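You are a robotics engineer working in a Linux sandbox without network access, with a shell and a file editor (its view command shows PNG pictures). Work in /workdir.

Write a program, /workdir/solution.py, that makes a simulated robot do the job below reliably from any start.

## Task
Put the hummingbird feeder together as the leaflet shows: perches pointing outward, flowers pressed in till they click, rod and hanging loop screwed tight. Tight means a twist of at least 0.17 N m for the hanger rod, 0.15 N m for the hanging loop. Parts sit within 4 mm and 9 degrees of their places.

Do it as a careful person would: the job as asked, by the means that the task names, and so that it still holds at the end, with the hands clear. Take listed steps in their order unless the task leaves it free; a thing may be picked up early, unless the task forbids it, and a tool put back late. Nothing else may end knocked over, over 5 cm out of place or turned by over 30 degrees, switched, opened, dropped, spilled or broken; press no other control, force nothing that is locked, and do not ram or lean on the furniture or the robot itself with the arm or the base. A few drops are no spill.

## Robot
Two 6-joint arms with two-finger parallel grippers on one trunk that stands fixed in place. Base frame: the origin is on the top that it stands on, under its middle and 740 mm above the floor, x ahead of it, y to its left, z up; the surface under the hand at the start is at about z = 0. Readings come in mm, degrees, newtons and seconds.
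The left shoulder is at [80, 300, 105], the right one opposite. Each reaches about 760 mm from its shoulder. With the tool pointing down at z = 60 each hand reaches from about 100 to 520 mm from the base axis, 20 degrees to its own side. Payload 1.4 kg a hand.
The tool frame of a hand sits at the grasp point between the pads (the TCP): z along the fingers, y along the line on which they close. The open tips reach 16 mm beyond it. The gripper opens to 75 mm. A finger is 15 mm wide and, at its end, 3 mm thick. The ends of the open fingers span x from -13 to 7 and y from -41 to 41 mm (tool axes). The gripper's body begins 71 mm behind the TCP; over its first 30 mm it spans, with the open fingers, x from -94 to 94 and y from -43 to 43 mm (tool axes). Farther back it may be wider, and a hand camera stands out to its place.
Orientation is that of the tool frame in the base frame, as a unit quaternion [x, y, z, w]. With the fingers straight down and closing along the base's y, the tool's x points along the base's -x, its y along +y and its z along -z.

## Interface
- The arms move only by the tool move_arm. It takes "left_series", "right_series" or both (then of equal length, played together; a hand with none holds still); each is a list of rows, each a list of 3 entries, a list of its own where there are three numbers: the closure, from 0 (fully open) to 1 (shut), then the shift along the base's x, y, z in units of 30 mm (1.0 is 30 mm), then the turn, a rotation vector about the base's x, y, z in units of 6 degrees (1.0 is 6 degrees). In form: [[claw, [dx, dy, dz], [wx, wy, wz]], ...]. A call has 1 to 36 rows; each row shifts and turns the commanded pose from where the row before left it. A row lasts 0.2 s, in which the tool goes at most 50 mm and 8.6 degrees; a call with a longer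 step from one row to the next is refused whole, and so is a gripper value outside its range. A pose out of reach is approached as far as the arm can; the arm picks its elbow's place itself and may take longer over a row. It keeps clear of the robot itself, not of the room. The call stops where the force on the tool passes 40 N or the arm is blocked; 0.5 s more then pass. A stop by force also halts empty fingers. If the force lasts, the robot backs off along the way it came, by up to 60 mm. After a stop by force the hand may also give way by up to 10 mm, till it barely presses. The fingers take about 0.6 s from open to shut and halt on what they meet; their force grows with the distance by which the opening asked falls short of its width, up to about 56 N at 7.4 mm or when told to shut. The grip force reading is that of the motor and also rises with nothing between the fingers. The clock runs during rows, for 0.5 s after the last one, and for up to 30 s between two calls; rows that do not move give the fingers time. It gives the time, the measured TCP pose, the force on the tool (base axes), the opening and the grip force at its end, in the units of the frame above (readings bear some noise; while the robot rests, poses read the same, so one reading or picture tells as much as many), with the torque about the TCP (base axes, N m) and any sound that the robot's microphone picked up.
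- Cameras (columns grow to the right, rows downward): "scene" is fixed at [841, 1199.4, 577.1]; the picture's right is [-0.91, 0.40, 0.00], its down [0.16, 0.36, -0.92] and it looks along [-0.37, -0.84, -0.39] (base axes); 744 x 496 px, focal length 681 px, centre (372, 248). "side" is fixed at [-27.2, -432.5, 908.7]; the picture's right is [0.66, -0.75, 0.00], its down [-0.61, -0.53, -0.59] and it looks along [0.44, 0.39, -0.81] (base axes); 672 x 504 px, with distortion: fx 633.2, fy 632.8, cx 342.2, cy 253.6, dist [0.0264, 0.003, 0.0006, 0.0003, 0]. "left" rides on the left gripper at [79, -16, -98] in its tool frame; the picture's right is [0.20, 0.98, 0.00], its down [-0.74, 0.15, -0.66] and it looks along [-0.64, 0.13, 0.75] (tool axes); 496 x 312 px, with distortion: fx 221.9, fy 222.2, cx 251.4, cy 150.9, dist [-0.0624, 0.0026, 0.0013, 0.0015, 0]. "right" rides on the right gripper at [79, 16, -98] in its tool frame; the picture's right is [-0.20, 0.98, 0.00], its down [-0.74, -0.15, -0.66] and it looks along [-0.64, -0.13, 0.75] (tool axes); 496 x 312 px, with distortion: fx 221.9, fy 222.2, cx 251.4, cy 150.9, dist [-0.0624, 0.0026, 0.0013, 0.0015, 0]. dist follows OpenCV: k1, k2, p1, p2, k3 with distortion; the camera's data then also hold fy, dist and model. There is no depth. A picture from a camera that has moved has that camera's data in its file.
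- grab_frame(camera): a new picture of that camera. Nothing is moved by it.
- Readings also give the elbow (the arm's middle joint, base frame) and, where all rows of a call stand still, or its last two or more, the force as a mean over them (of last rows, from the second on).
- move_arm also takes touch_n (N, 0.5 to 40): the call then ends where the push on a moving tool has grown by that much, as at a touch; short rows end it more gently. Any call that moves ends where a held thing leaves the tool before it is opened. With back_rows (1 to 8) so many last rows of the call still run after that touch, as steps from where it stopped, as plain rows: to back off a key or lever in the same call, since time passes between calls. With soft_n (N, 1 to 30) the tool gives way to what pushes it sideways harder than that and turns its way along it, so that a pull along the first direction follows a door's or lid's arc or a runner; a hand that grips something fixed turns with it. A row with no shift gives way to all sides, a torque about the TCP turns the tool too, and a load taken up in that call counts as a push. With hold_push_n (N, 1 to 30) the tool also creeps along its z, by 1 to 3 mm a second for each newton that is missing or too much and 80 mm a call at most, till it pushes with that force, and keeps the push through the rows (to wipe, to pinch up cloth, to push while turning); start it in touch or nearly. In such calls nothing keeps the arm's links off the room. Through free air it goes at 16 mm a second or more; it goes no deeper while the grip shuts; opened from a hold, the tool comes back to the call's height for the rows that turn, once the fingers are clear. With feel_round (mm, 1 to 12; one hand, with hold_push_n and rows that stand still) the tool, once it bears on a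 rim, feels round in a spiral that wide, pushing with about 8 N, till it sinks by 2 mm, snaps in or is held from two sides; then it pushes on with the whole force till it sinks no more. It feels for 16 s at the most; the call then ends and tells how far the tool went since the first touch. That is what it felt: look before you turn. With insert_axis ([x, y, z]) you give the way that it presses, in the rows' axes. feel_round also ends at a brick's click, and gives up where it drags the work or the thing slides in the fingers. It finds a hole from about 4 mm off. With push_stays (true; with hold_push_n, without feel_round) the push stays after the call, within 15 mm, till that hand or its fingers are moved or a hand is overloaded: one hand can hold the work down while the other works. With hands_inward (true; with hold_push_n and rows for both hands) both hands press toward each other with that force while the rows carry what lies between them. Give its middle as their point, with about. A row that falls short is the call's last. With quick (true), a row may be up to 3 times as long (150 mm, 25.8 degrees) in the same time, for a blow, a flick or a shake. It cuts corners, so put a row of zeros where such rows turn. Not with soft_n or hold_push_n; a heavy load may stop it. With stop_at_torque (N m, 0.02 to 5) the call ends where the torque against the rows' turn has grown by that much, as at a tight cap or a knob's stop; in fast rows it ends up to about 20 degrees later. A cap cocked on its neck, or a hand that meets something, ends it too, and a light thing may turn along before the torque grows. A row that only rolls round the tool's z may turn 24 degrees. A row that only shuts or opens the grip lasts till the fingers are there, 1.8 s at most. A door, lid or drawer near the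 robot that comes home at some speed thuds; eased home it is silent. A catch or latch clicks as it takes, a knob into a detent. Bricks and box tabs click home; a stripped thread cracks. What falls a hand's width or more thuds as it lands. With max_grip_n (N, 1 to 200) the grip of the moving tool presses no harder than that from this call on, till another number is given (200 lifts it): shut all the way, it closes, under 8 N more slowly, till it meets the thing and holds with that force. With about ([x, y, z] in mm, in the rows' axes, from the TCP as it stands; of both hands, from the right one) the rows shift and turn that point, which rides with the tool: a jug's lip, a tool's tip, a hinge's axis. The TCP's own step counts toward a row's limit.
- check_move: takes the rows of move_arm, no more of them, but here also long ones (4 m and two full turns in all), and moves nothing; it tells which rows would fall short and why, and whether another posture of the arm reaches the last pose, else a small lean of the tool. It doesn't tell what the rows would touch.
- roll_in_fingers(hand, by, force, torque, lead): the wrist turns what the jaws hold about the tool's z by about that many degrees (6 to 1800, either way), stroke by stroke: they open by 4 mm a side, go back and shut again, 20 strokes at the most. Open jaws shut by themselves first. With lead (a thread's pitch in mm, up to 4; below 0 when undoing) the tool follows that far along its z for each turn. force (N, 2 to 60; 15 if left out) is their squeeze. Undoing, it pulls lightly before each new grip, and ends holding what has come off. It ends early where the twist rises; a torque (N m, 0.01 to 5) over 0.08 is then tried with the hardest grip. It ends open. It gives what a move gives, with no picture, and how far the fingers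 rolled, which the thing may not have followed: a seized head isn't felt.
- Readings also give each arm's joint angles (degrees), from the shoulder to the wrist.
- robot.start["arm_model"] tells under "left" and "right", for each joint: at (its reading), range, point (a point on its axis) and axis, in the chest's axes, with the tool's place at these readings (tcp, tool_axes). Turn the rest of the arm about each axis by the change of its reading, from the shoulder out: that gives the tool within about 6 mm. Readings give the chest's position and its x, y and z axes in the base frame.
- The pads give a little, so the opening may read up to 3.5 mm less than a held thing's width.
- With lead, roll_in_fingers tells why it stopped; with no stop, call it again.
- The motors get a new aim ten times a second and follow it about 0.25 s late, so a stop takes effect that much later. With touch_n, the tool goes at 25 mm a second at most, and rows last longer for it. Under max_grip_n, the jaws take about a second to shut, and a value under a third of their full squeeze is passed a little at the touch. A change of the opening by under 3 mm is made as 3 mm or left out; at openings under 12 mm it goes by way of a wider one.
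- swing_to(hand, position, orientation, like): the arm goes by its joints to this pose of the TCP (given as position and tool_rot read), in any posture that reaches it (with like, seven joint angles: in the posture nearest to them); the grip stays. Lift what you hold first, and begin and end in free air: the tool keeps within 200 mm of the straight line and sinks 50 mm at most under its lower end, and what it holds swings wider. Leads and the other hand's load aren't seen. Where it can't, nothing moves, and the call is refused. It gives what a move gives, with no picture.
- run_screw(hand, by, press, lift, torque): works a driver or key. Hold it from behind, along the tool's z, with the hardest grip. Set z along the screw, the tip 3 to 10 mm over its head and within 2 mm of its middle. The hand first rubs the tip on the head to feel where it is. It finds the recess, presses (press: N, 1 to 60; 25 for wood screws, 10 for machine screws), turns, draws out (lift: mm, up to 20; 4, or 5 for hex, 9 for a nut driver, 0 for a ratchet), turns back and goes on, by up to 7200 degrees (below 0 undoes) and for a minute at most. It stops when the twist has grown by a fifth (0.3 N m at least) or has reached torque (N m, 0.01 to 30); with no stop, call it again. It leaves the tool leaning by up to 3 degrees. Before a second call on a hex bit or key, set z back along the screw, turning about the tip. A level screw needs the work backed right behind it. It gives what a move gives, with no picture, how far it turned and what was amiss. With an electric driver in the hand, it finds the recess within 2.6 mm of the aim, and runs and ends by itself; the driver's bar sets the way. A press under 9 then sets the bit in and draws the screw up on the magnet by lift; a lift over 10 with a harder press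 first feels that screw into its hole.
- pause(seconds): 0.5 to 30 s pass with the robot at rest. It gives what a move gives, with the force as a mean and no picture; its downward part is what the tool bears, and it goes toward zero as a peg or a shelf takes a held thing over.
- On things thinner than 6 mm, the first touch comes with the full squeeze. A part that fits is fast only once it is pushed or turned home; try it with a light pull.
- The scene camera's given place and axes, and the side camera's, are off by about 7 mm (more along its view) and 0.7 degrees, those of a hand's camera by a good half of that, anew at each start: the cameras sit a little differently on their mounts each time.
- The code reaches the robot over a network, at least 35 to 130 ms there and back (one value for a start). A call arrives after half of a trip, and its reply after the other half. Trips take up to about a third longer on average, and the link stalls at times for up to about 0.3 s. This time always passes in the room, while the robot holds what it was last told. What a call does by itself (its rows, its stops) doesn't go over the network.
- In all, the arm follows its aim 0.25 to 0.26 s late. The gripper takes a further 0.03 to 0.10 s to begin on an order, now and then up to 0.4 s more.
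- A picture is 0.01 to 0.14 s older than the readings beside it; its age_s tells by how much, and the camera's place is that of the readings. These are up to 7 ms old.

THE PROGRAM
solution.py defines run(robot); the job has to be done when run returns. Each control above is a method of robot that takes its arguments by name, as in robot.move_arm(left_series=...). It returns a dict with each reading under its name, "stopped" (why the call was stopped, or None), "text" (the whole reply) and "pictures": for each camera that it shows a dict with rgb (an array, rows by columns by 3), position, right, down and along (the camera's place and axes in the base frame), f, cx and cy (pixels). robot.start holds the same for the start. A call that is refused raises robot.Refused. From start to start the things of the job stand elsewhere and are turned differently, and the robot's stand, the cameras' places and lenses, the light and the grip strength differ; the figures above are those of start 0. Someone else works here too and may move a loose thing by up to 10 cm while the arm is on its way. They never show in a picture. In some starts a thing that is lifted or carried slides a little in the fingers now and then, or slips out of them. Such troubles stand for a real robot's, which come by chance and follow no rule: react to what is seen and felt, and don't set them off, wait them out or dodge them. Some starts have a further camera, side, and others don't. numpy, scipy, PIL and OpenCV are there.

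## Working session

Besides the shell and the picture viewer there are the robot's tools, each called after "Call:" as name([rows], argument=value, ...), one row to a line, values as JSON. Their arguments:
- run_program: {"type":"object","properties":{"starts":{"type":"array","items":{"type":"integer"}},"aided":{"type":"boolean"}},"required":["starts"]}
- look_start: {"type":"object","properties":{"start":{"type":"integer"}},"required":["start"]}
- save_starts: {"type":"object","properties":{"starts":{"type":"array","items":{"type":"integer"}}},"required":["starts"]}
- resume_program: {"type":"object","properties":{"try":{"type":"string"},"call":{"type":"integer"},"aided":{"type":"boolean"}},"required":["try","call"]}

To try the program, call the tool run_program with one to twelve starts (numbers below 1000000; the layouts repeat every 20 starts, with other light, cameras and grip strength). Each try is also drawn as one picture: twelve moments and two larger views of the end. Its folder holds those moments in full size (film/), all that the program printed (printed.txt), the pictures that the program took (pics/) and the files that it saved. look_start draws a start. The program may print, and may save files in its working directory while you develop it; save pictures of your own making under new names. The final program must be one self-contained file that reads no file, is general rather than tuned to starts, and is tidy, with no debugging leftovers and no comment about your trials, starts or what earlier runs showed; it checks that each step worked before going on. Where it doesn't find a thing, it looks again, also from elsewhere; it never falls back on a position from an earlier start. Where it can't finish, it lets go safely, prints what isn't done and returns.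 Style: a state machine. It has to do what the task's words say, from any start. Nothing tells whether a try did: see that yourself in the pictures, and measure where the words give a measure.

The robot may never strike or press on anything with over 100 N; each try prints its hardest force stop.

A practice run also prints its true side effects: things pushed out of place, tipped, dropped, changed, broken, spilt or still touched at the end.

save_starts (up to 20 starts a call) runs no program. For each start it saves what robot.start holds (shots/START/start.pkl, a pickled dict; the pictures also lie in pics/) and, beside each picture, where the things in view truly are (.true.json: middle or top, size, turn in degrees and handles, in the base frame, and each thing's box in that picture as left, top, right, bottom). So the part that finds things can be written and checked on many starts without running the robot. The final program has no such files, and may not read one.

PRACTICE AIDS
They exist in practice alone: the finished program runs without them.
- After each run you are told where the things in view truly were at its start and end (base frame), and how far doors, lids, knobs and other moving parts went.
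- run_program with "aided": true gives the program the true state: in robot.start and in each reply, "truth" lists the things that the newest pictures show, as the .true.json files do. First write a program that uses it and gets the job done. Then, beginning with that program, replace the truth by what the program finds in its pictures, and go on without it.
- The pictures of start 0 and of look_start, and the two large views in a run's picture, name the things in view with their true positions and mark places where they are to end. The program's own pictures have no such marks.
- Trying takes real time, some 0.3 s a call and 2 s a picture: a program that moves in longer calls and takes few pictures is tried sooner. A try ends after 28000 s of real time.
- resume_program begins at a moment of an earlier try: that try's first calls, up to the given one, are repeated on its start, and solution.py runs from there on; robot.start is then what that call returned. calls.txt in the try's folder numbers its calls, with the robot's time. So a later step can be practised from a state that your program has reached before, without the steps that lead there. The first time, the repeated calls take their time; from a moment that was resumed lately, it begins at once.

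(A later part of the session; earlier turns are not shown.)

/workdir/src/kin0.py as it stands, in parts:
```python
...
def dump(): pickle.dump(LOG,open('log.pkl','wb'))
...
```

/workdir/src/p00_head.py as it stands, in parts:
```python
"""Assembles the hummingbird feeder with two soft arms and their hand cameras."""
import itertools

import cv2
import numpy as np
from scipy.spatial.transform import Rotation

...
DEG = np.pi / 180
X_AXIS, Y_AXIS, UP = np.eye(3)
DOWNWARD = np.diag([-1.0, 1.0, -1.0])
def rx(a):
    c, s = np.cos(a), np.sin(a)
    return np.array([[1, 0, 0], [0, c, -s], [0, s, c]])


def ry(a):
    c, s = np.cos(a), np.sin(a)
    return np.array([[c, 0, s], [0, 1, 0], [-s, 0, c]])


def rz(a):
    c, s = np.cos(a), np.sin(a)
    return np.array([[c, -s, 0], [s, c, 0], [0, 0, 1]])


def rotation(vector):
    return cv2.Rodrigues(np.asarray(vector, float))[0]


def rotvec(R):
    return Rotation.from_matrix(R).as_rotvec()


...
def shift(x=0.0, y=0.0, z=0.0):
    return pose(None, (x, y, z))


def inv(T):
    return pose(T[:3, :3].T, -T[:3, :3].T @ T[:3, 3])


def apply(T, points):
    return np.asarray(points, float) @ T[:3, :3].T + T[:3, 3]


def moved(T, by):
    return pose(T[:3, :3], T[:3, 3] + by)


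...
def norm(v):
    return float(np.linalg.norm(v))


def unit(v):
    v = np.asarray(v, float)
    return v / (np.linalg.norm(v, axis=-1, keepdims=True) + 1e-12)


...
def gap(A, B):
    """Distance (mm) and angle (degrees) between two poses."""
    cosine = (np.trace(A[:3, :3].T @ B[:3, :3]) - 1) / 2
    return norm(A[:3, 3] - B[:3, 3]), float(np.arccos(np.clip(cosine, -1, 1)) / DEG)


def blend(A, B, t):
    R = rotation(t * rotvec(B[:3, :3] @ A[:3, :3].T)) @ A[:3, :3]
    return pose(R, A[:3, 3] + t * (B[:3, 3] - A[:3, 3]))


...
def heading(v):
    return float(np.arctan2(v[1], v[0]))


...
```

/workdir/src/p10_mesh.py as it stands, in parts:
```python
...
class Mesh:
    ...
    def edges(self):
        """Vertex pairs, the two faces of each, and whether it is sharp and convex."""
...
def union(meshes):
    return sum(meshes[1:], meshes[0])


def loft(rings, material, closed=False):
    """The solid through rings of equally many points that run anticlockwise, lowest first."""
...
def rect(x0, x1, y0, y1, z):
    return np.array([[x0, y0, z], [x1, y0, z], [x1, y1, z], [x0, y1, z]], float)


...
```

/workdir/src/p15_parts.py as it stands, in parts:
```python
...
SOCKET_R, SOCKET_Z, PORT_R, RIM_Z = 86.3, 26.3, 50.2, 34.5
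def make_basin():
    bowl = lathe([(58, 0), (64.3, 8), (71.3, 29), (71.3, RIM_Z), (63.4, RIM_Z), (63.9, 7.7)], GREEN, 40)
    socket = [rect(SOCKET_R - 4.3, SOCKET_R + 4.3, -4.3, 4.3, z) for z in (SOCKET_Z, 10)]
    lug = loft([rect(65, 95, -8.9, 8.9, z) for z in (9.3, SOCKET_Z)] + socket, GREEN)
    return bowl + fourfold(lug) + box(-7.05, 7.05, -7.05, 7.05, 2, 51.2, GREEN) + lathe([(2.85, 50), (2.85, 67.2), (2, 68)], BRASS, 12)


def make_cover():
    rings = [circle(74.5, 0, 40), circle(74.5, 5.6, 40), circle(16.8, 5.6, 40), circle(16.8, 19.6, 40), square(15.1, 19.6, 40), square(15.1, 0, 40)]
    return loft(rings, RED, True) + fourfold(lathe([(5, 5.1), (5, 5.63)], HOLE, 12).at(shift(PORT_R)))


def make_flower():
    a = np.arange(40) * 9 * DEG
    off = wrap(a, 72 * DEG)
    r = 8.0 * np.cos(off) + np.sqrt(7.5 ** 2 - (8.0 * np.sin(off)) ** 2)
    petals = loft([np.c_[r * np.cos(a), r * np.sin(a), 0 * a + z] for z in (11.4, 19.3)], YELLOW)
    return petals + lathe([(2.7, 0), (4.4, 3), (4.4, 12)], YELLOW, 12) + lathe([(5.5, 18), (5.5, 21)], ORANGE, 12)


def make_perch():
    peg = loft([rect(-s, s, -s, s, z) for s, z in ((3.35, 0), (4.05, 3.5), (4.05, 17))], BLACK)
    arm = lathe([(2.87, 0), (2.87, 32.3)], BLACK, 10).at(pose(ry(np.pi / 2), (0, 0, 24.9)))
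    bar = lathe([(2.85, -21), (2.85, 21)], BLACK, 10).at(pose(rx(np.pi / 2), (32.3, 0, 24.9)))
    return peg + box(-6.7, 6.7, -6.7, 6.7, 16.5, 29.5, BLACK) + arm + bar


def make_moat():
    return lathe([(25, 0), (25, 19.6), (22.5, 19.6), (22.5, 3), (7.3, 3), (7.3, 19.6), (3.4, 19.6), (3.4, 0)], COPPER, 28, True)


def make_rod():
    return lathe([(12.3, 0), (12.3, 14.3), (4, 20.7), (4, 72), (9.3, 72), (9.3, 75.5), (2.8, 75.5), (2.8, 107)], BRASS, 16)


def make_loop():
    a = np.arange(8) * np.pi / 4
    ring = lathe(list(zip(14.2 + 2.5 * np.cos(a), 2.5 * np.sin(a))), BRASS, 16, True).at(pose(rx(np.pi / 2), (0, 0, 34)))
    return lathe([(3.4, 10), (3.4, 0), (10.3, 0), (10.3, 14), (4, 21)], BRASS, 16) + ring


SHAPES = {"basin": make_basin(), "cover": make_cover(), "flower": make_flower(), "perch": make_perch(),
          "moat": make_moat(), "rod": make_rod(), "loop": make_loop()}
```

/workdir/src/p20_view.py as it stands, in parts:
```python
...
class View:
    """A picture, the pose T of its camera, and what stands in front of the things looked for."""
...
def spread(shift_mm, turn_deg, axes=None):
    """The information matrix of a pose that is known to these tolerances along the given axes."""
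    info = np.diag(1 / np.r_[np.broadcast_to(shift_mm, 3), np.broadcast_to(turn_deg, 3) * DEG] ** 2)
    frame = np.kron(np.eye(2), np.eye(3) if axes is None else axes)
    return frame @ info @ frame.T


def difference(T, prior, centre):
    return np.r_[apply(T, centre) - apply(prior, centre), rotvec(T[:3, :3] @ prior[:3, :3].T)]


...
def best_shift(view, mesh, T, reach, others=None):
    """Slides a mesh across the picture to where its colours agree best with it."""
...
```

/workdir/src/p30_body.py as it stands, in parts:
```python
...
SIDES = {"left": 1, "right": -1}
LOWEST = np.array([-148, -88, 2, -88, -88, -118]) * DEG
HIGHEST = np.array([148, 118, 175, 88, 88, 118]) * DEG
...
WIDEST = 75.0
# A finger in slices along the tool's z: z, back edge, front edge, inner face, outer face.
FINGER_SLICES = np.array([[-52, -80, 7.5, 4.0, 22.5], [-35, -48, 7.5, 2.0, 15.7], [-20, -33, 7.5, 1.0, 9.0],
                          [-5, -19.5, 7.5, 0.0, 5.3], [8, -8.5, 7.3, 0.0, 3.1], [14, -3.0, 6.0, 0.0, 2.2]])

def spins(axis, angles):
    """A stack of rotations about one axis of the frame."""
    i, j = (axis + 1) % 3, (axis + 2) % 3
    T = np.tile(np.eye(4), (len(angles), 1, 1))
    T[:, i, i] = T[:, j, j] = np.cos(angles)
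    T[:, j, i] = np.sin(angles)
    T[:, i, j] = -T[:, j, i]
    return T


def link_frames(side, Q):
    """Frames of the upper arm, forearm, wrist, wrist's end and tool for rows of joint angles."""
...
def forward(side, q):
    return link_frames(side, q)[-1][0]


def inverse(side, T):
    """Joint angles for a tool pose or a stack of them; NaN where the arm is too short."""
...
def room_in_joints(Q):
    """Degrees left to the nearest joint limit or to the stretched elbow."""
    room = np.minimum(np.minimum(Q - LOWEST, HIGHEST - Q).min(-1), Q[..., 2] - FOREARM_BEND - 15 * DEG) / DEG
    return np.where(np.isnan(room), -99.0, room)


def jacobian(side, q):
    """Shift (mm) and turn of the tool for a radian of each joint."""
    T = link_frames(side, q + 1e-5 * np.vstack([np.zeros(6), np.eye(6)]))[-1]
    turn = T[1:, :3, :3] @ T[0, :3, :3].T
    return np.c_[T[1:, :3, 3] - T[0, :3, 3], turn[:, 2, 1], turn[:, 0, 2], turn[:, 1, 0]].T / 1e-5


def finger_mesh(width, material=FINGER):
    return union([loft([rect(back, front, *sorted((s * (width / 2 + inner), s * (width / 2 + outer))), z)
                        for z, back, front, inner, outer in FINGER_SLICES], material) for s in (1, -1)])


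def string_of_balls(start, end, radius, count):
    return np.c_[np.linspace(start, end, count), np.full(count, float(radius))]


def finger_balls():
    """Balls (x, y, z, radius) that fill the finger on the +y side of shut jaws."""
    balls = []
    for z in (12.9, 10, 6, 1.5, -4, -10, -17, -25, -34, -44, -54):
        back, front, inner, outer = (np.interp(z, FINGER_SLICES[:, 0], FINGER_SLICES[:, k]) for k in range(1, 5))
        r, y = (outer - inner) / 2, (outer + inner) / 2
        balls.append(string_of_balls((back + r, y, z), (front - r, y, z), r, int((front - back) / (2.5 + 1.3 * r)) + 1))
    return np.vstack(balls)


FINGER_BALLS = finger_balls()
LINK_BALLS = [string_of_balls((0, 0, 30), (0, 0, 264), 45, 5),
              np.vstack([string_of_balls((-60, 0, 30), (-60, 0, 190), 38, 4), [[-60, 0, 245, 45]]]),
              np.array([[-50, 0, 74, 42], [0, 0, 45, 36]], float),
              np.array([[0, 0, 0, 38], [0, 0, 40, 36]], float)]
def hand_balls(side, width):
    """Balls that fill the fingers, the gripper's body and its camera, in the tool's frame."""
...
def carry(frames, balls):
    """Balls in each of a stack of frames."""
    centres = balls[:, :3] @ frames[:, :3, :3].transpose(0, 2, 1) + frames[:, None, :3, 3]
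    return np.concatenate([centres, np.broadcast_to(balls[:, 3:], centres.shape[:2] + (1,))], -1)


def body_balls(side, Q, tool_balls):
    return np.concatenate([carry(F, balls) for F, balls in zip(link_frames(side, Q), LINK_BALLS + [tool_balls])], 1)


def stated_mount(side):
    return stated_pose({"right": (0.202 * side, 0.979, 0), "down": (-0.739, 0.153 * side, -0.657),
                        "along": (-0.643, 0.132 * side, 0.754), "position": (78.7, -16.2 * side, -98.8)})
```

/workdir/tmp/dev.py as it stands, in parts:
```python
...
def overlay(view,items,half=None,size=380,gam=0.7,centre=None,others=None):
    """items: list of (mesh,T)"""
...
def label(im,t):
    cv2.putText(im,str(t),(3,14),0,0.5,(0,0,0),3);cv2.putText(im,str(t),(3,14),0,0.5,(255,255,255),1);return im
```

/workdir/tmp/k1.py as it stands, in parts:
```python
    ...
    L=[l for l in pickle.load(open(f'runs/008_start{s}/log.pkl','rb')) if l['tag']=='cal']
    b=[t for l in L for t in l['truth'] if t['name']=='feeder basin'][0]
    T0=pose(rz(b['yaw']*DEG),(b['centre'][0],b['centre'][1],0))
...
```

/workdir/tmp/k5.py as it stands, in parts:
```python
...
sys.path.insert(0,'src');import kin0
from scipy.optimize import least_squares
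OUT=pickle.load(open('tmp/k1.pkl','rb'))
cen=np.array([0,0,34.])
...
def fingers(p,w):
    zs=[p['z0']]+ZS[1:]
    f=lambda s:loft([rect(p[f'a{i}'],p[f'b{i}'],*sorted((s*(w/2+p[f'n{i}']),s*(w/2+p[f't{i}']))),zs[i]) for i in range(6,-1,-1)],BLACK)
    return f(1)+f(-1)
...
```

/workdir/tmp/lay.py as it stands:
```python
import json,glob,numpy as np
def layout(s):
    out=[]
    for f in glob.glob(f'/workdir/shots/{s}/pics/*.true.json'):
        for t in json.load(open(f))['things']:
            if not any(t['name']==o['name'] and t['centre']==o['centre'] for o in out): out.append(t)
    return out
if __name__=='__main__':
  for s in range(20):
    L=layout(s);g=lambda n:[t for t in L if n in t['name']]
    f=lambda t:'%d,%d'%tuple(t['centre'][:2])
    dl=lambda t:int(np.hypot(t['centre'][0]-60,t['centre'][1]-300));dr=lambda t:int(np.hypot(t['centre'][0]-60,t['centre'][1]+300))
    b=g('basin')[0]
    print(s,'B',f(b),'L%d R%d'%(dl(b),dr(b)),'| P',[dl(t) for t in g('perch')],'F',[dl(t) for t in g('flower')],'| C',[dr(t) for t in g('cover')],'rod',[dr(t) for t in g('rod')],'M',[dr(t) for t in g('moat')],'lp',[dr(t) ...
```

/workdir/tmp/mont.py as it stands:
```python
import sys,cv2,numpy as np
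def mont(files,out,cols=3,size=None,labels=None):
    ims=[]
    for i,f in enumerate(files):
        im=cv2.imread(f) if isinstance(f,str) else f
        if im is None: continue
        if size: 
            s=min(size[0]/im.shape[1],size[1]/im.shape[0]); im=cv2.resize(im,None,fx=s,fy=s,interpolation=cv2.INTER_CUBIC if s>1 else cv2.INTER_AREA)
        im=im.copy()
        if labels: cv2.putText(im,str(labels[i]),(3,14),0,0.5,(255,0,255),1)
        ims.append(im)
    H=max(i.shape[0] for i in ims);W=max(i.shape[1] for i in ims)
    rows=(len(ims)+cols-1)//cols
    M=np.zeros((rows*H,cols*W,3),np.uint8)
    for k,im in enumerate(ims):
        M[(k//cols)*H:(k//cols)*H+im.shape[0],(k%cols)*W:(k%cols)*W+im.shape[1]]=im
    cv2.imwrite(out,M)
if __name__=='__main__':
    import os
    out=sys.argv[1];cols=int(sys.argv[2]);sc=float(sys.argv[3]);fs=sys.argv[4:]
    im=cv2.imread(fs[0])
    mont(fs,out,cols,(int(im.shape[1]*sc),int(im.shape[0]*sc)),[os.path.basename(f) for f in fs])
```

View /workdir/tmp/a.png

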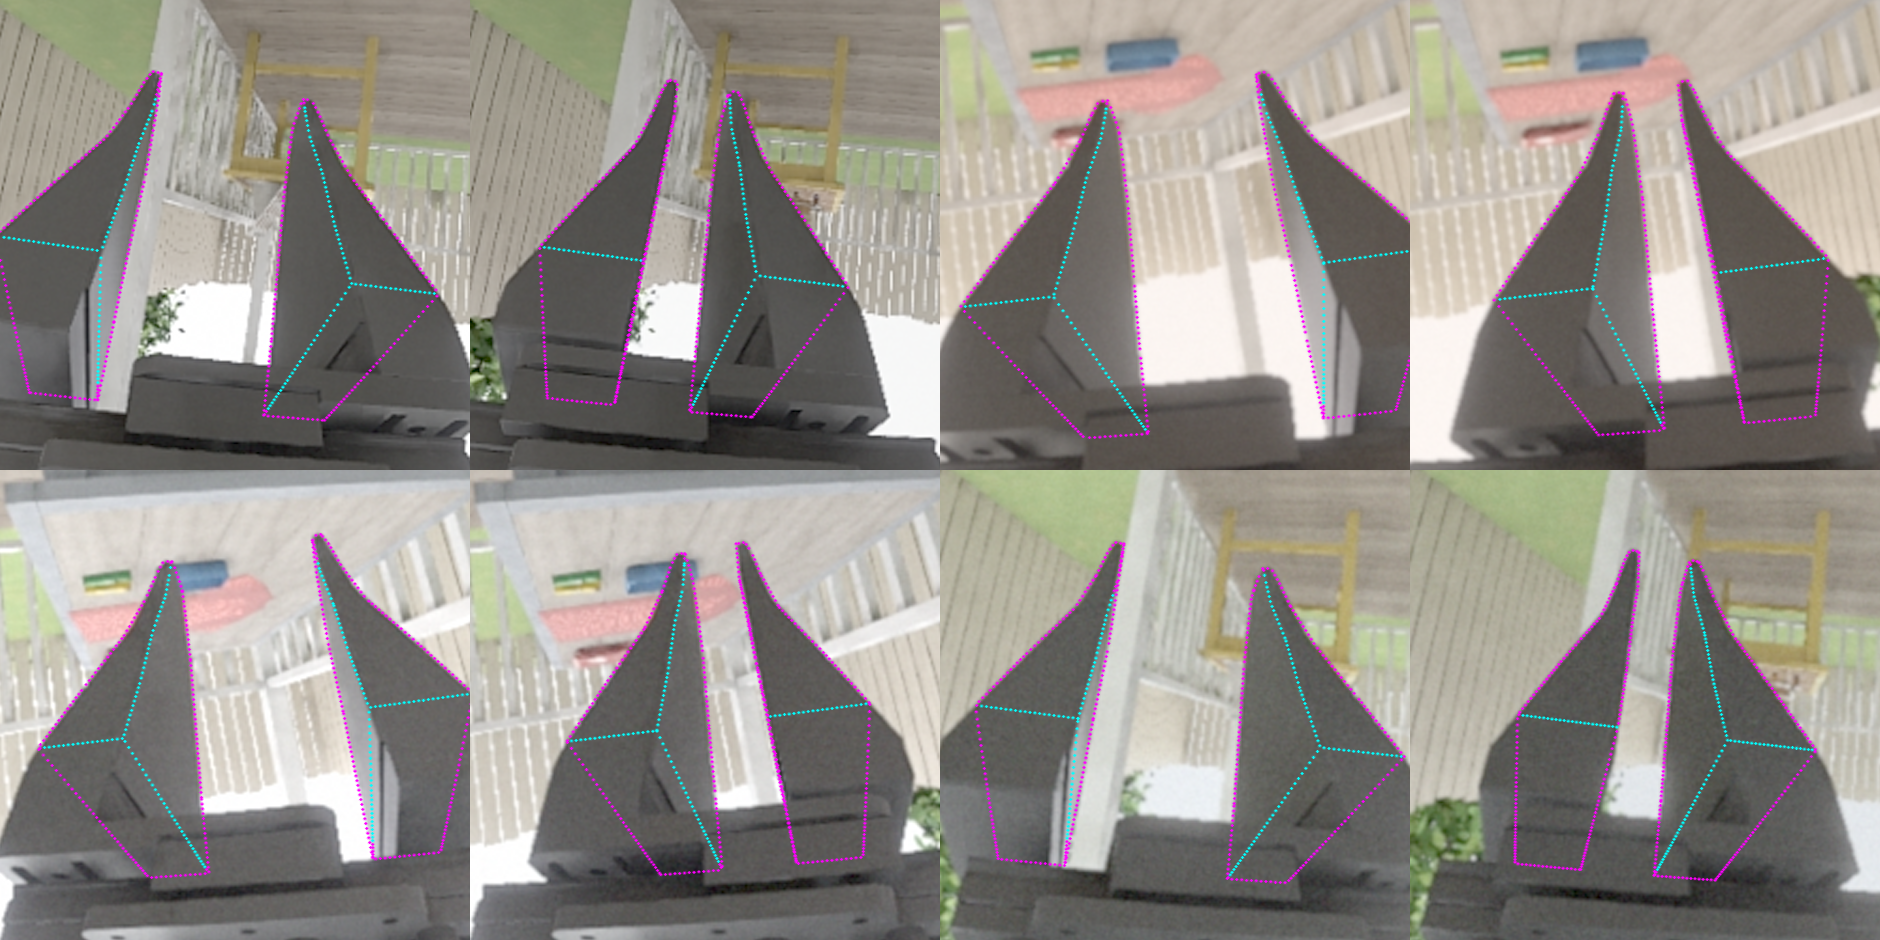

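```bash
cd /workdir; python3 - <<'EOF'
s=open('src/p30_body.py').read()
a=s.index('FINGER_SLICES =');b=s.index('def spins')
s=s[:a]+'''FINGER_SLICES = np.array([[-55, -82, 6.8, 4.0, 23.0], [-48, -64, 6.7, 3.2, 21.8], [-33, -46.2, 6.7, 2.0, 15.7],
                          [-18, -33.5, 6.9, 1.2, 8.7], [-3, -18.8, 6.4, 0.0, 5.6], [8, -9.7, 6.4, 0.0, 3.9],
                          [13, -4.9, 6.6, 0.0, 2.5], [14, -2.2, 4.5, 0.0, 2.0]])


'''+s[b:]
a=s.index('def finger_mesh');b=s.index('def string_of_balls')
s=s[:a]+'''def weight_torques(side, q):
    """About what the arm's own weight does to each joint, in N m."""
    _, fore, wrist, _, tool = link_frames(side, q + 1e-4 * np.vstack([np.zeros(6), np.eye(6)]))
    height = 0.9 * (tool @ (-35, 0, -100, 1))[:, 2] + 1.2 * wrist[:, 2, 3] + 1.5 * fore[:, 2, 3]
    return (height[0] - height[1:]) * 98.1


def finger_mesh(width, material=FINGER):
    return union([loft([rect(back, front, *sorted((s * (width / 2 + inner), s * (width / 2 + outer))), z)
                        for z, back, front, inner, outer in FINGER_SLICES], material) for s in (1, -1)])


def jaw_base_mesh(width):
    return box(-90, 7.5, -width / 2 - 25, width / 2 + 25, -62, -46, FINGER) + box(-90, 10, -50, 50, -85, -58, FINGER)


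'''+s[b:]
s=s.replace("for z in (12.9, 10, 6, 1.5,","for z in (13.5, 10, 6, 1.5,")
open('src/p30_body.py','w').write(s)
EOF
cat > src/p40_arm.py <<'EOF'
# ---------------------------------------------------------------- moving an arm
STIFFNESS = np.array([80, 80, 80, 10, 10, 10.0])                # N m for a radian
FRICTION = np.array([0.18, 0.72, 0.68, 0.62, 0.6, 0.48]) * DEG  # how far a joint trails its aim
GIVE = np.array([0.04, 0.04, 0.06, 0.35, 0.35, 0.3]) * DEG      # unread bending for a N m
PLAY = np.array([0.1, 0.05, 0.01, 0.01, 0.03, 0.05]) * DEG      # unread slack in the gears


class Trouble(Exception):
    """A step did not work out; the state machine decides what to try next."""


class Arm:
    """One arm. Poses are true ones: the readings are corrected by what calibration has found."""

    def __init__(self, robot, name):
        self.robot, self.name, self.side = robot, name, SIDES[name]
        self.offsets, self.mount = np.zeros(6), stated_mount(self.side)
        self.middle = np.zeros(6)      # of each joint's friction band
        self.rest = np.zeros(6)        # force and torque that are read with nothing touching
        self.touching = False
        self.closure, self.squeeze = 0.0, 200
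        self.load = self.hold = None   # the thing in the fingers, and its pose in the tool's frame
        self.sounds = []
        self.take(robot.start)
        self.aim = self.read.copy()

    def take(self, reply):
        self.reply, key = reply, self.name + "_"
        self.read = inverse(self.side, pose(Rotation.from_quat(reply[key + "tool_rot"]).as_matrix(), reply[key + "position"]))
        self.felt = np.r_[reply.get(key + "mean force", reply[key + "wrist_force"]), reply[key + "ft_torque"]]
        self.width = reply[key + "grip_width"]

    def torques(self, q, wrench):
        return jacobian(self.side, q).T @ (wrench * [1e-3, 1e-3, 1e-3, 1, 1, 1])

    @property
    def wrench(self):
        """Force and torque on the tool since it was last free."""
        return self.felt - self.rest

    @property
    def bent(self):
        """The joint angles as read, with the bending and slack that the motors don't see."""
        load = weight_torques(self.side, self.read) + self.touching * self.torques(self.read, self.wrench)
        return self.read + GIVE * load - PLAY * np.tanh((self.aim - self.read) / (0.1 * DEG))

    @property
    def q(self):
        return self.bent + self.offsets

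    @property
    def pose(self):
        return forward(self.side, self.q)

    def balls(self, width=None):
        balls = hand_balls(self.side, self.width if width is None else width)
        return balls if self.load is None else np.vstack([balls, carry(self.hold[None], self.load.kind.balls)[0]])

    def resync(self):
        """Gives the arm an absolute aim where it stands, in free air."""
        T = forward(self.side, self.read)
        self.aim, self.middle = self.read.copy(), np.zeros(6)
        self.take(self.robot.swing_to(hand=self.name, position=T[:3, 3].tolist(),
                                      orientation=Rotation.from_matrix(T[:3, :3]).as_quat().tolist()))

    def rows(self, aims):
        rows, before = [], forward(self.side, self.aim)
        for T in link_frames(self.side, aims)[-1]:
            step, turn = (T[:3, 3] - before[:3, 3]) / 30, rotvec(T[:3, :3] @ before[:3, :3].T) / (6 * DEG)
            parts = int(max(norm(step) / 1.6, norm(turn) / 1.4)) + 1
            rows += [[self.closure, (step / parts).tolist(), (turn / parts).tolist()]] * parts
            before = T
        return rows

    def send(self, aims, still=2):
        """Plays joint aims, one a row; raises Trouble if the robot did not go through with them."""
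        aims = np.clip(aims, LOWEST + 0.3 * DEG, HIGHEST - 0.3 * DEG)
        rows = self.rows(aims) + [[self.closure, [0, 0, 0], [0, 0, 0]]] * still
        for first in range(0, len(rows), 36):
            reply = self.robot.move_arm(**{self.name + "_series": rows[first:first + 36]}, max_grip_n=self.squeeze)
            self.take(reply)
            self.sounds += [str(v) for k, v in reply.items() if "sound" in k]
            short = [k for k in reply if "out of reach" in k]
            if reply["stopped"] or short:
                self.aim, self.middle = self.read.copy(), np.zeros(6)
                raise Trouble(f"the {self.name} arm was stopped: {reply['stopped'] or short[0]}")
        self.aim = aims[-1].copy()

    def follow(self, path, push=None, still=2):
        """Goes through true joint angles, leading each joint by its friction, and exerts the wrench push."""
        start, read = self.q, self.read
        spring = 0 if push is None else self.torques(start, push) / STIFFNESS
        unread = start - read + GIVE * (weight_torques(self.side, path[-1]) - weight_torques(self.side, start)) * np.linspace(0, 1, len(path) + 1)[1:, None]
        lead, at, aims = np.clip(self.aim - read - self.middle - spring, -FRICTION, FRICTION), start.copy(), []
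        for q, off in zip(path, unread):
            moving = np.abs(q - at) > 0.02 * DEG
            lead, at = np.where(moving, FRICTION * np.sign(q - at), lead), np.where(moving, q, at)
            aims.append(q - off + self.middle + lead + spring)
        self.send(np.array(aims), still)
        if not self.touching:
            lag = self.aim - self.read
            went = (self.read - read) * np.sign(lead) > 0.12 * DEG
            self.middle = np.where(went, lag - lead, np.clip(self.middle, lag - FRICTION, lag + FRICTION))
            self.rest = self.felt.copy()

    def straight(self, A, B, step=8.0, turn=3.0):
        """Joint angles along the straight way between two poses."""
        count = int(max(np.array(gap(A, B)) / (step, turn))) + 1
        return inverse(self.side, np.array([blend(A, B, (k + 1) / count) for k in range(count)]))

    def line(self, T, step=8.0, push=None, still=2):
        path = self.straight(self.pose, T, step)
        if room_in_joints(path).min() < -4:
            raise Trouble(f"the {self.name} arm cannot go straight there")
        self.follow(path, push, still)

    def settle(self, T, tolerance=0.5, tries=7):
        """Steers on to a pose till the readings agree with it."""
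        for _ in range(tries):
            off, twist = gap(self.pose, T)
            if off < tolerance and twist < 0.5 + tolerance:
                break
            self.line(T)

    def travel(self, corners):
        """Goes by the joints through corner postures, easing in and out of each leg."""
        path, at = [], self.q
        for q in corners:
            tools = link_frames(self.side, np.linspace(at, q, 9))[-1]
            length = np.sum([gap(A, B) for A, B in zip(tools, tools[1:])], 0)
            count = int(max(length / (32, 6.2))) + 2
            t = np.arange(1, count + 1) / count
            path += list(at + (t - 0.5 * np.sin(2 * np.pi * t) / (2 * np.pi))[:, None] * (q - at))
            at = q
        self.follow(np.array(path))

    def grip(self, width, squeeze=200):
        self.closure, self.squeeze = float(np.clip(1 - width / WIDEST, 0, 1)), squeeze
        self.send(self.aim[None], 2)

    def picture(self):
        """A view through the hand's camera, with the fingers as what blocks it."""
        view = View(self.robot.grab_frame(camera=self.name)["pictures"][self.name], self.pose @ self.mount,
                    (finger_mesh(self.width) + jaw_base_mesh(self.width)).at(inv(self.mount)))
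        view.arm, view.bent, view.opening = self, self.bent, self.width
        return view


EOF
cat > src/p50_world.py <<'EOF'
# ---------------------------------------------------------------- things and the room they take
def block(x0, x1, y0, y1, z0, z1, T=np.eye(4)):
    low, high = np.array([x0, y0, z0], float), np.array([x1, y1, z1], float)
    return inv(T @ shift(*(low + high) / 2)), (high - low) / 2, 0.0


def drum(r, z0, z1, T=np.eye(4)):
    return block(-r, r, -r, r, z0, z1, T)[:2] + (r,)


def distance_to(solids, points):
    """Signed distance from points to the nearest of some blocks and drums."""
    nearest = np.full(len(points), np.inf)
    for frame, half, rounding in solids:
        x, y, z = (np.abs(apply(frame, points)) - half + (rounding, rounding, 0)).T
        flat = np.hypot(np.maximum(x, 0), np.maximum(y, 0)) + np.minimum(np.maximum(x, y), 0) - rounding
        nearest = np.minimum(nearest, np.hypot(np.maximum(flat, 0), np.maximum(z, 0)) + np.minimum(np.maximum(flat, z), 0))
    return nearest


class Kind:
    """A sort of thing: its mesh for the cameras and its solids for keeping clear of it."""

    def __init__(self, name, mesh, solids):
        self.name, self.mesh, self.solids = name, mesh, solids
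        self.centre = (mesh.V.min(0) + mesh.V.max(0)) / 2
        self.size = np.linalg.norm(mesh.V - self.centre, axis=1).max()
        ends = mesh.V[mesh.edges()[0]]
        points = np.vstack([ends[:, 0] + t * (ends[:, 1] - ends[:, 0]) for t in (0, 0.25, 0.5, 0.75)])
        points = points[np.unique(np.round(points / (self.size / 3.5)), axis=0, return_index=True)[1]]
        self.balls = np.c_[points, np.full(len(points), 2.0)]


QUARTERS = [pose(rz(k * np.pi / 2)) for k in range(4)]
BASIN = Kind("basin", make_basin(), [drum(71.3, 0, RIM_Z), block(-95, 95, -9, 9, 9, SOCKET_Z), block(-9, 9, -95, 95, 9, SOCKET_Z),
                                     drum(9, 0, 51.2), drum(3, 0, 68)])
COVER = Kind("cover", make_cover(), [drum(74.5, 0, 5.6), drum(16.8, 0, 19.6)])
FLOWER = Kind("flower", make_flower(), [drum(4.4, 0, 12), drum(14.8, 11.4, 19.3), drum(5.5, 12, 21)])
PERCH = Kind("perch", make_perch(), [block(-4, 4, -4, 4, 0, 17), block(-6.7, 6.7, -6.7, 6.7, 16.5, 30),
                                     block(0, 32, -2.9, 2.9, 22, 27.8), block(29.4, 35.2, -21, 21, 22, 27.8)])
MOAT = Kind("moat", make_moat(), [drum(25, 0, 19.6)])
ROD = Kind("rod", make_rod(), [drum(12.3, 0, 17), drum(4, 0, 72), drum(9.3, 72, 75.5), drum(2.8, 0, 107)])
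LOOP = Kind("loop", make_loop(), [drum(10.3, 0, 17), drum(16.7, -2.5, 2.5, pose(rx(np.pi / 2), (0, 0, 34)))])


class Thing:
    """Something on the table. Once it is mounted, place is its pose in the basin's frame."""

    def __init__(self, kind, T):
        self.kind, self.T, self.place = kind, T, None

    @property
    def centre(self):
        return apply(self.T, self.kind.centre)


STAND = [drum(62, 0, 150, shift(60, 300 * side)) for side in (1, -1)] + [drum(62, 0, 70), drum(28, 0, 900)]


class World:
    def __init__(self, arms):
        self.arms, self.things = arms, []

    def all(self, kind):
        return [thing for thing in self.things if thing.kind is kind]

    def other(self, arm):
        return next(a for a in self.arms if a is not arm)

    def clearance(self, arm, Q, tool_balls, skip=(), other=True, far=45.0):
        """For each posture, the least distance from the arm to the table, the things and the rest of the robot."""
        balls = body_balls(arm.side, Q, tool_balls)
        centres, radii = balls[..., :3], balls[..., 3] + 0.4 * np.clip(balls[..., 3] - 4, 0, 10)
        room = np.minimum(centres[..., 2] - radii, far)
        carried = [a.load for a in self.arms]
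        for thing in self.things:
            if thing not in skip and thing not in carried:
                close = ((centres - thing.centre) ** 2).sum(-1) < (thing.kind.size + radii + far) ** 2
                room[close] = np.minimum(room[close], distance_to(thing.kind.solids, apply(inv(thing.T), centres[close])) - radii[close])
        upper, links = len(LINK_BALLS[0]), sum(map(len, LINK_BALLS[:2]))
        close = centres[..., 0] < 125 + radii + far
        close[:, :links] = False
        room[close] = np.minimum(room[close], distance_to(STAND, centres[close]) - radii[close])
        big = links + np.flatnonzero(radii[0, links:] > 8)
        room = np.minimum(room.min(1), ball_gaps(balls[:, big], balls[:, :upper]))
        if other:
            mate = self.other(arm)
            theirs = body_balls(mate.side, mate.q, mate.balls())
            room = np.minimum(room, ball_gaps(coarse(balls), coarse(theirs)) - 15)
        return room

    def way(self, arm, goal, tool_balls):
        """Corner postures of a way to a goal posture, as high and wide of things as is handy."""
        start = arm.q
        ends = self.clearance(arm, np.array([start, goal]), tool_balls)

        def strain(a, b):
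            """The cost of a leg; infinite if it comes too near anything."""
            Q = np.linspace(a, b, int(np.abs((b - a) * LEVERS).sum() / 16) + 2)
            away = np.abs((Q[:, None] - [start, goal]) * LEVERS).sum(-1)
            need = np.minimum((np.minimum(ends, 14) - 1.5 + 0.06 * away).min(1), 14)
            room = self.clearance(arm, Q, tool_balls)
            return np.inf if (room < need).any() else 16 * (1 + 5 * (1 - room / 45)).sum()

        def cost(corners):
            return sum(strain(a, b) for a, b in zip([start] + corners, corners)) + 60 * len(corners)

        def lifted(q, share):
            return q + share * (RAISED - q) * (0, 1, 1, 0.5, 0, 0)

        ways = [[goal]] + [[lifted(start, s), lifted(goal, s), goal] for s in (0.2, 0.45, 1)] + [[lifted((start + goal) / 2, 0.4), goal]]
        random = np.random.default_rng(0)
        for _ in range(12):
            costs = [cost(corners) for corners in ways]
            if min(costs) < np.inf:
                return ways[int(np.argmin(costs))]
            ways = [[np.clip(lifted(q, random.uniform()) + random.normal(0, 0.3, 6), LOWEST + 0.1, HIGHEST - 0.1) for q in (start, goal)] + [goal]
                    for _ in range(8)]
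        raise Trouble(f"no free way for the {arm.name} arm")

    def go(self, arm, goal):
        """Takes an arm to a tool pose or a posture through free air."""
        arm.touching = False
        arm.travel(self.way(arm, goal if goal.ndim == 1 else inverse(arm.side, goal), arm.balls()))

    def park(self, arm):
        q = RAISED + (arm.side * 40 * DEG, 0, 0, 0, 0, 0)
        if np.abs(arm.q - q).max() > 8 * DEG:
            self.go(arm, q)


RAISED = np.array([0, -22, 62, 75, 0, 0]) * DEG
LEVERS = np.array([450, 450, 400, 260, 180, 130.0])


def coarse(balls):
    """Fewer balls for the same body: the small ones are thinned out and swollen."""
    small = np.flatnonzero(balls[0, :, 3] <= 8)
    return np.concatenate([np.delete(balls, small, 1), balls[:, small[::5]] + (0, 0, 0, 5)], 1)


def ball_gaps(A, B):
    """The least gap between two sets of balls, for each of a stack of postures."""
    squares = (A[..., :3] ** 2).sum(-1)[..., None] + (B[..., :3] ** 2).sum(-1)[:, None] - 2 * A[..., :3] @ B[..., :3].transpose(0, 2, 1)
    return (np.sqrt(np.maximum(squares, 0)) - A[..., 3:] - B[:, None, :, 3]).min((1, 2))


EOF
python3 - <<'EOF'
s=open('/workdir/src/p15_parts.py').read()
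s=s[:s.index('SHAPES =')]
open('/workdir/src/p15_parts.py','w').write(s)
EOF
python3 -c "
import sys;sys.path.insert(0,'tmp')
from dev import *
print(len(FINGER_BALLS),[len(k.balls) for k in (BASIN,COVER,FLOWER,PERCH,MOAT,ROD,LOOP)],forward(1,RAISED))
"; cat runs/008_start0/calls.txt | head -5; cat runs/008_start0/printed.txt | tail -5
```

```text
52 [47, 46, 102, 42, 132, 27, 47] [[ -0.42   0.     0.91 291.72]
 [  0.     1.     0.   300.  ]
 [ -0.91   0.    -0.42 434.63]
 [  0.     0.     0.     1.  ]]
1 1.2 s swing_to
2 2.4 s swing_to
3 5.6 s move_arm
4 5.7 s grab_frame
5 7.2 s move_arm
EXTRA right {'stops so far': '2, the hardest at 46 N'}
EXTRA right {'stops so far': '2, the hardest at 46 N'}
EXTRA right {'stops so far': '2, the hardest at 46 N'}
EXTRA right {'stops so far': '2, the hardest at 46 N'}
SWING None {'stops so far': '2, the hardest at 46 N'}
```

```bash
cd /workdir; cat > src/p60_calib.py <<'EOF'
# ---------------------------------------------------------------- calibration
def vantages(world, arm, point, near, far, count=500, room=25.0, steepest=55, seed=0):
    """Postures, drawn at random, from which the hand's camera sees a point between the open fingers."""
    random = np.random.default_rng(seed)
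    lean, toward, roll = random.uniform(0, 1, (3, count)) * [[steepest * DEG], [2 * np.pi], [2 * np.pi]]
    tools = spins(2, toward) @ spins(1, lean) @ spins(2, roll) @ pose(DOWNWARD)
    seen = np.c_[random.uniform(-0.12, 0.12, count), random.uniform(-0.38, -0.25, count), np.ones(count)]
    seen = apply(arm.mount, seen * random.uniform(near, far, (count, 1)))
    tools[:, :3, 3] = point - np.einsum("nij,nj->ni", tools[:, :3, :3], seen)
    eyes = (tools @ arm.mount)[:, :3, 3]
    Q = inverse(arm.side, tools)
    Q = Q[(room_in_joints(Q) > 6) & (np.abs(Q[:, 4]) < 62 * DEG) & (unit(eyes - point)[:, 2] > 0.5)]
    return Q[world.clearance(arm, Q, arm.balls()) >= room] if len(Q) else Q


def varied(Q, start, count):
    """Some of the postures, far apart from each other, in a handy order."""
    weights, chosen = np.array([1, 1, 1, 1.5, 1.5, 0.6]), [Q[np.linalg.norm(Q - Q.mean(0), axis=1).argmin()]]
    while len(chosen) < min(count, len(Q)):
        chosen.append(Q[np.linalg.norm((Q[:, None] - chosen) * weights, axis=2).min(1).argmax()])
    tour = [start]
    while chosen:
        tour.append(chosen.pop(int(np.abs((np.array(chosen) - tour[-1]) * LEVERS).sum(1).argmin())))
    return tour[1:]


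def whitener(info, shift_mm, turn_deg):
    """Scales a pose's misfit by its uncertainty, with a floor for what the models leave out."""
    return np.linalg.cholesky(np.linalg.inv(np.linalg.inv(info) + np.linalg.inv(spread(shift_mm, turn_deg)))).T


def fit_fingers(arm, views):
    """Where an arm's own open fingers lie in its pictures, in the frame of the stated camera mount."""
    mount, mesh = stated_mount(arm.side), finger_mesh(WIDEST, BLACK)
    own = [copy.copy(view) for view in views if view.arm is arm and view.opening > WIDEST - 0.5][-6:]
    for view in own:
        view.T, view.blockers = mount, jaw_base_mesh(WIDEST).at(inv(mount))
    return fit(own, mesh, np.eye(4), spread(4, 0.35), reach=16, centre=mount[:3, 3])


def calibrate(arms, sightings, fingers, basin):
    """Sets the arms' joint offsets and camera mounts so that all sightings agree on one basin.

    A sighting is a view, the camera pose that it had, and a fit. Returns the basin's pose and each one's misfit.
    """
    priors = np.tile(np.r_[4, 4, 4, np.array([0.3, 0.3, 0.3, 1.0, 0.4, 0.5, 2.5, 2.5, 2.5]) * DEG], len(arms))
    scales = [whitener(found.info, 0.5, 0.25) for _, _, found in sightings]

    def unpack(x):
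        model = {arm: (shift(*v[:3]) @ stated_mount(arm.side) @ pose(rotation(v[3:6])), v[6:])
                 for arm, v in zip(arms, (x[3:] * priors).reshape(-1, 12))}
        return pose(rz(x[2] * DEG + heading(basin[:3, 0])), (basin[0, 3] + x[0], basin[1, 3] + x[1], 0)), model

    def misfits(x):
        T, model = unpack(x)
        out = []
        for (view, camera, found), scale in zip(sightings, scales):
            mount, offsets = model[view.arm]
            true_camera = forward(view.arm.side, view.bent + offsets) @ mount
            out.append(scale @ difference(camera @ inv(true_camera) @ T, found.T, BASIN.centre))
        for arm, found in fingers.items():
            stated = stated_mount(arm.side)
            out.append(whitener(found.info, 0.3, 0.12) @ difference(stated @ inv(model[arm][0]), found.T, stated[:3, 3]))
        return np.array(out)

    x = np.zeros(3 + len(priors))
    for tolerance in (30, 2):
        x = least_squares(lambda x: np.r_[misfits(x).ravel(), x[3:], x[:3] / 100], x, loss="cauchy", f_scale=tolerance, ftol=1e-4).x
    T, model = unpack(x)
    for arm in arms:
        arm.mount, arm.offsets = model[arm]
    return T, np.linalg.norm(misfits(x), axis=1)[:len(sightings)]


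EOF
python3 - <<'EOF'
s=open('/workdir/src/p00_head.py').read()
s=s.replace('import itertools\n','import copy\nimport itertools\n').replace('from scipy.spatial.transform','from scipy.optimize import least_squares\nfrom scipy.spatial.transform')
open('/workdir/src/p00_head.py','w').write(s)
EOF
cat > tmp/xlib.py <<'EOF'
# experiment helpers (aided)
from dev import *
from lay import layout
KN={'feeder basin':BASIN,'feeder cover':COVER,'feeding flower':FLOWER,'bird perch':PERCH,'ant moat':MOAT,'hanger rod':ROD,'hanging loop':LOOP}
TC={'basin':(0,0,34),'cover':(0,0,10),'flower':(0,0,10.5),'perch':(14.5,0,15.5),'moat':(0,0,10),'rod':(0,0,53.5),'loop':(0,0,25.5)}
LEAF=Kind('leaflet',box(-210,210,-96,96,0,265,WOOD),[block(-225,225,-12,40,0,330,pose(rx(-36*DEG),(0,-100,0)))])
def tpose(t):
    k=KN[t['name']];R=rz(t['yaw']*DEG)@(ry if k is not LOOP else rx)(t['tilt']*DEG)
    return pose(R,np.array(t['centre'])-R@TC[k.name])
def truth_world(arms,things):
    W=World(arms)
    for t in things:
        if t['name'] in KN: W.things.append(Thing(KN[t['name']],tpose(t)))
        elif t['name']=='leaflet': W.things.append(Thing(LEAF,pose(rz(t['yaw']*DEG),t['centre'][:2]+[0])))
    return W
def do_calib(W,n=8):
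    basin=W.all(BASIN)[0];S=[];F={}
    for arm in W.arms: arm.resync()
    for arm in W.arms: W.park(arm)
    for arm in W.arms:
        Q=vantages(W,arm,basin.centre,200,340,1500,40)
        vs=[]
        for q in varied(Q,arm.q,n):
            W.go(arm,q);v=arm.picture();vs.append(v)
            f=fit([v],BASIN.mesh,best_shift(v,BASIN.mesh,basin.T,36),spread(25,8),reach=16,most=400)
            if f.score>.55: S.append((v,v.T,f))
        F[arm]=fit_fingers(arm,vs);W.park(arm)
    basin.T,m=calibrate(W.arms,S,F,basin.T)
    print('cal',basin.T[:2,3],round(heading(basin.T[:3,0])/DEG,1),np.round(m,1))
    for a in W.arms: print(a.name,a.offsets/DEG,a.mount[:3,3]-stated_mount(a.side)[:3,3],round(F[a].score,2))
def save_state(W,name):
    pickle.dump(([{k:v for k,v in a.__dict__.items() if k not in('robot','reply','load')} for a in W.arms],[(t.kind.name,t.T,t.place) for t in W.things],[W.things.index(a.load) if a.load else None for a in W.arms]),open(f'/workdir/tmp/st_{name}.pkl','wb'))
def load_state(robot,name):
    A,T,L=pickle.load(open(f'/workdir/tmp/st_{name}.pkl','rb'));arms=[Arm(robot,'left'),Arm(robot,'right')];W=World(arms)
    K={k.name:k for k in list(KN.values())+[LEAF]}
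    for n,t,p in T: W.things.append(Thing(K[n],t));W.things[-1].place=p
    for a,d,l in zip(arms,A,L): a.__dict__.update(d);a.load=None if l is None else W.things[l]
    return W
class Counted:
    def __init__(s,robot): s.r=robot;s.n=0;s.start=robot.start;s.Refused=robot.Refused;s.last=robot.start
    def __getattr__(s,k):
        def f(**a):
            s.n+=1;s.last=getattr(s.r,k)(**a);return s.last
        return f
def pinches(centre,closing,depth,step=10):
    out=[]
    for y in (np.array(closing,float),-np.array(closing,float)):
        z0=unit(np.cross(y,np.cross(-UP,y))) if abs(y[2])<.9 else X_AXIS
        for a in range(0,360,step):
            z=rotation(y*a*DEG)@z0
            out.append(pose(np.c_[np.cross(y,z),y,z],centre)@shift(1+(9-depth)*.4,0,-depth))
    return np.array(out)
def rate(W,arm,tools,width,lift=35,skip=(),other=False):
    up=tools.copy();up[:,2,3]+=lift
    Q0,Q1=inverse(arm.side,tools),inverse(arm.side,up)
    room=np.minimum(room_in_joints(Q0),room_in_joints(Q1));ok=room>3
    clear=np.full(len(tools),-9.)
    if ok.any():
        b=hand_balls(arm.side,width)
        clear[ok]=np.min([W.clearance(arm,Q0[ok]+t*(Q1-Q0)[ok],b,skip,other,15) for t in (0,.3,1)],0)
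    tilt=np.arccos(np.clip(-tools[:,2,2],-1,1))/DEG
    return np.where(ok&(clear>.5),3*np.exp(-room/8)+4*np.exp(-np.maximum(clear,0)/2.5)+(tilt/40)**2,np.inf),room,clear
PICS=[]
def shot(v,items,text='',**k): PICS.append(label(overlay(v,items,**k),text))
def flush(name='m.png',cols=5):
    if PICS: mont(PICS,name,cols)
def st(arm,ref=None):
    T=arm.pose
    return 'p %s%s F %s M %s w %.1f %s'%(T[:3,3] if ref is None else T[:3,3]-ref[:3,3],'' if ref is None else ' r %s'%(rotvec(T[:3,:3]@ref[:3,:3].T)/DEG),arm.wrench[:3].round(1),arm.wrench[3:],arm.width,arm.sounds or '')
def tr(robot,name): return [(t['centre'],t['yaw'],t['tilt']) for t in robot.last.get('truth',[]) if name in t['name']]
EOF
cat > solution.py <<'EOF'
import sys;sys.path.insert(0,'/workdir/tmp')
from xlib import *
def run(robot):
    robot=Counted(robot)
    arms=[Arm(robot,'left'),Arm(robot,'right')];W=truth_world(arms,layout(6))
    t=time.time();do_calib(W);print('calls',robot.n,time.time()-t,robot.last['clock']);save_state(W,'cal6')
    L=arms[0]
    rng=np.random.default_rng(0)
    for p in ([350,150,70],[250,330,80],[420,250,70]):
        T=pose(rz(rng.uniform(-1,1))@ry(-10*DEG)@DOWNWARD,p);W.go(L,T)
        for k in range(3):
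            e=[]
            for i in range(6):
                e.append('%.1f/%.1f'%gap(L.pose,T));L.line(T)
            print(e,L.middle/DEG)
            T=moved(T,rng.normal(0,[2,2,2]) if k==0 else [0,0,-12])
EOF
```

```text
(no output)
```

Call:
run_program(starts=[6], aided=true)

```text
start 6: the program ran to its end; ended at 211 s after 98 calls; force stops 0; side effects: none; picture: runs/009_start6/film.png
truly, at the start (base frame, mm): feeder basin middle [300.0, -100.0, 34.0], turned -179.0 degrees; feeder cover middle [298.0, -327.0, 10.0], turned 166.0 degrees; bird perch middle [161.0, 143.0, 6.0], turned -176.0 degrees; bird perch middle [290.0, 375.0, 6.0], turned 138.0 degrees; bird perch middle [488.0, 157.0, 6.0], turned 40.0 degrees; bird perch middle [286.0, 261.0, 6.0], turned 100.0 degrees; ant moat middle [502.0, -250.0, 10.0], turned 60.0 degrees; feeding flower middle [485.0, 4.0, 11.0], turned 46.0 degrees; feeding flower middle [401.0, 48.0, 11.0], turned -66.0 degrees; feeding flower middle [497.0, 304.0, 11.0], turned -63.0 degrees; feeding flower middle [310.0, 87.0, 11.0], turned -53.0 degrees; hanger rod middle [470.0, -310.0, 66.0], turned -90.0 degrees; hanging loop middle [546.0, -397.0, 8.0], turned -120.0 degrees; leaflet middle [658.0, 2.0, 133.0], turned -89.0 degrees
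truly, at the end (base frame, mm): feeder basin middle [300.0, -100.0, 34.0], turned -179.0 degrees; feeder cover middle [298.0, -327.0, 10.0], turned 166.0 degrees; bird perch middle [161.0, 143.0, 6.0], turned -176.0 degrees; bird perch middle [290.0, 375.0, 6.0], turned 138.0 degrees; bird perch middle [488.0, 157.0, 6.0], turned 40.0 degrees; ant moat middle [502.0, -250.0, 10.0], turned 60.0 degrees; feeding flower middle [485.0, 4.0, 11.0], turned 46.0 degrees; feeding flower middle [401.0, 48.0, 11.0], turned -66.0 degrees; feeding flower middle [497.0, 304.0, 11.0], turned -63.0 degrees; feeding flower middle [310.0, 87.0, 11.0], turned -53.0 degrees; hanger rod middle [470.0, -310.0, 66.0], turned -90.0 degrees; hanging loop middle [546.0, -397.0, 8.0], turned -120.0 degrees; leaflet middle [658.0, 2.0, 133.0], turned -89.0 degrees
cal [ 304.26 -103.1 ] -179.6 [5.8 6.3 4.3 6.1 4.3 3.9 1.4 2.5 3.8 3.5 4.  6.1 5.5 2.4 3.7 2.8]
left [ 0.68  0.18 -0.18 -0.97 -2.   -0.8 ] [ 3.28 -2.44 -1.07] 0.93
right [-1.86  0.05 -0.39  0.21  1.19  0.53] [ 0.23 -2.05 -3.62] 0.95
calls 41 73.82905316352844 126.9
['4.6/0.9', '2.5/0.7', '2.4/0.6', '2.5/0.5', '2.2/0.5', '1.5/0.2'] [ 0.08  0.23 -0.65  0.36  0.1  -0.06]
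['1.7/0.4', '1.1/0.2', '1.1/0.3', '0.5/0.3', '2.8/0.5', '1.3/0.3'] [ 0.03 -0.07 -0.81  0.56  0.38 -0.3 ]
['11.8/0.6', '4.7/0.6', '1.0/0.2', '0.7/0.2', '2.1/0.5', '1.2/0.2'] [-0.15 -0.03 -0.5  -0.15  0.14 -0.03]
['4.4/1.0', '1.0/0.4', '1.0/0.1', '0.6/0.2', '1.1/0.3', '0.9/0.4'] [ 0.22 -0.04 -0.14 -0.25 -0.36 -0.16]
['3.7/0.7', '2.1/0.4', '1.1/0.2', '1.7/0.5', '1.2/0.2', '2.2/0.8'] [-0.01  0.27 -0.35 -0.41  0.11 -0.31]
['12.8/0.5', '3.0/0.4', '1.7/0.2', '1.4/0.4', '1.5/0.1', '1.1/0.3'] [ 0.13 -0.49 -0.16 -0.16  0.19 -0.06]
['8.3/1.4', '3.9/0.4', '1.3/0.2', '1.3/0.3', '1.5/0.3', '1.3/0.2'] [ 0.03  0.15  0.11 -0.18 -0.19 -0.13]
['2.7/0.2', '4.9/0.8', '1.9/0.3', '0.6/0.1', '0.2/0.2', '0.8/0.3'] [ 0.21 -0.03 -0.73  0.21 -0.08  0.06]
['13.0/0.4', '4.3/0.6', '1.1/0.1', '0.1/0.2', '0.7/0.2', '0.6/0.2'] [ 0.23  0.33 -0.42 -0.04 -0.2   0.02]
```

```bash
cd /workdir; cat > solution.py <<'EOF'
import sys;sys.path.insert(0,'/workdir/tmp')
from xlib import *
def run(robot):
    robot=Counted(robot);W=load_state(robot,'cal6');L=W.arms[0]
    T=pose(rz(.3)@ry(-10*DEG)@DOWNWARD,[350,150,90]);W.go(L,T)
    LOG=[]
    for i in range(4): L.send(L.aim[None],3);LOG.append((-1,L.aim.copy(),L.read.copy(),L.felt.copy()))
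    for j,d in ((0,[1,1,0,1,0,1]),(1,[0,0,1,0,1,0])):
      for s,n in ((1,16),(-1,26),(1,22)):
        for i in range(n):
            L.send((L.aim+np.array(d)*s*np.array([.06,.12,.12,.12,.12,.12])*DEG)[None],0 if j==0 else 2);LOG.append((j,L.aim.copy(),L.read.copy(),L.felt.copy()))
    pickle.dump(LOG,open('l.pkl','wb'))
EOF
```

```text
(no output)
```

Call:
resume_program(try="009_start6", call=41, aided=true)

```text
start 6: the program ran to its end; ended at 275 s after 133 calls; force stops 0; side effects: none; picture: runs/010_start6/film.png
truly, at the start (base frame, mm): feeder basin middle [300.0, -100.0, 34.0], turned -179.0 degrees; feeder cover middle [298.0, -327.0, 10.0], turned 166.0 degrees; bird perch middle [161.0, 143.0, 6.0], turned -176.0 degrees; bird perch middle [290.0, 375.0, 6.0], turned 138.0 degrees; bird perch middle [488.0, 157.0, 6.0], turned 40.0 degrees; bird perch middle [286.0, 261.0, 6.0], turned 100.0 degrees; ant moat middle [502.0, -250.0, 10.0], turned 60.0 degrees; feeding flower middle [485.0, 4.0, 11.0], turned 46.0 degrees; feeding flower middle [401.0, 48.0, 11.0], turned -66.0 degrees; feeding flower middle [497.0, 304.0, 11.0], turned -63.0 degrees; feeding flower middle [310.0, 87.0, 11.0], turned -53.0 degrees; hanger rod middle [470.0, -310.0, 66.0], turned -90.0 degrees; hanging loop middle [546.0, -397.0, 8.0], turned -120.0 degrees; leaflet middle [658.0, 2.0, 133.0], turned -89.0 degrees
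truly, at the end (base frame, mm): feeder basin middle [300.0, -100.0, 34.0], turned -179.0 degrees; feeder cover middle [298.0, -327.0, 10.0], turned 166.0 degrees; bird perch middle [161.0, 143.0, 6.0], turned -176.0 degrees; bird perch middle [290.0, 375.0, 6.0], turned 138.0 degrees; bird perch middle [488.0, 157.0, 6.0], turned 40.0 degrees; ant moat middle [502.0, -250.0, 10.0], turned 60.0 degrees; feeding flower middle [485.0, 4.0, 11.0], turned 46.0 degrees; feeding flower middle [401.0, 48.0, 11.0], turned -66.0 degrees; feeding flower middle [497.0, 304.0, 11.0], turned -63.0 degrees; feeding flower middle [310.0, 87.0, 11.0], turned -53.0 degrees; hanger rod middle [470.0, -310.0, 66.0], turned -90.0 degrees; hanging loop middle [546.0, -397.0, 8.0], turned -120.0 degrees; leaflet middle [658.0, 2.0, 133.0], turned -89.0 degrees
```

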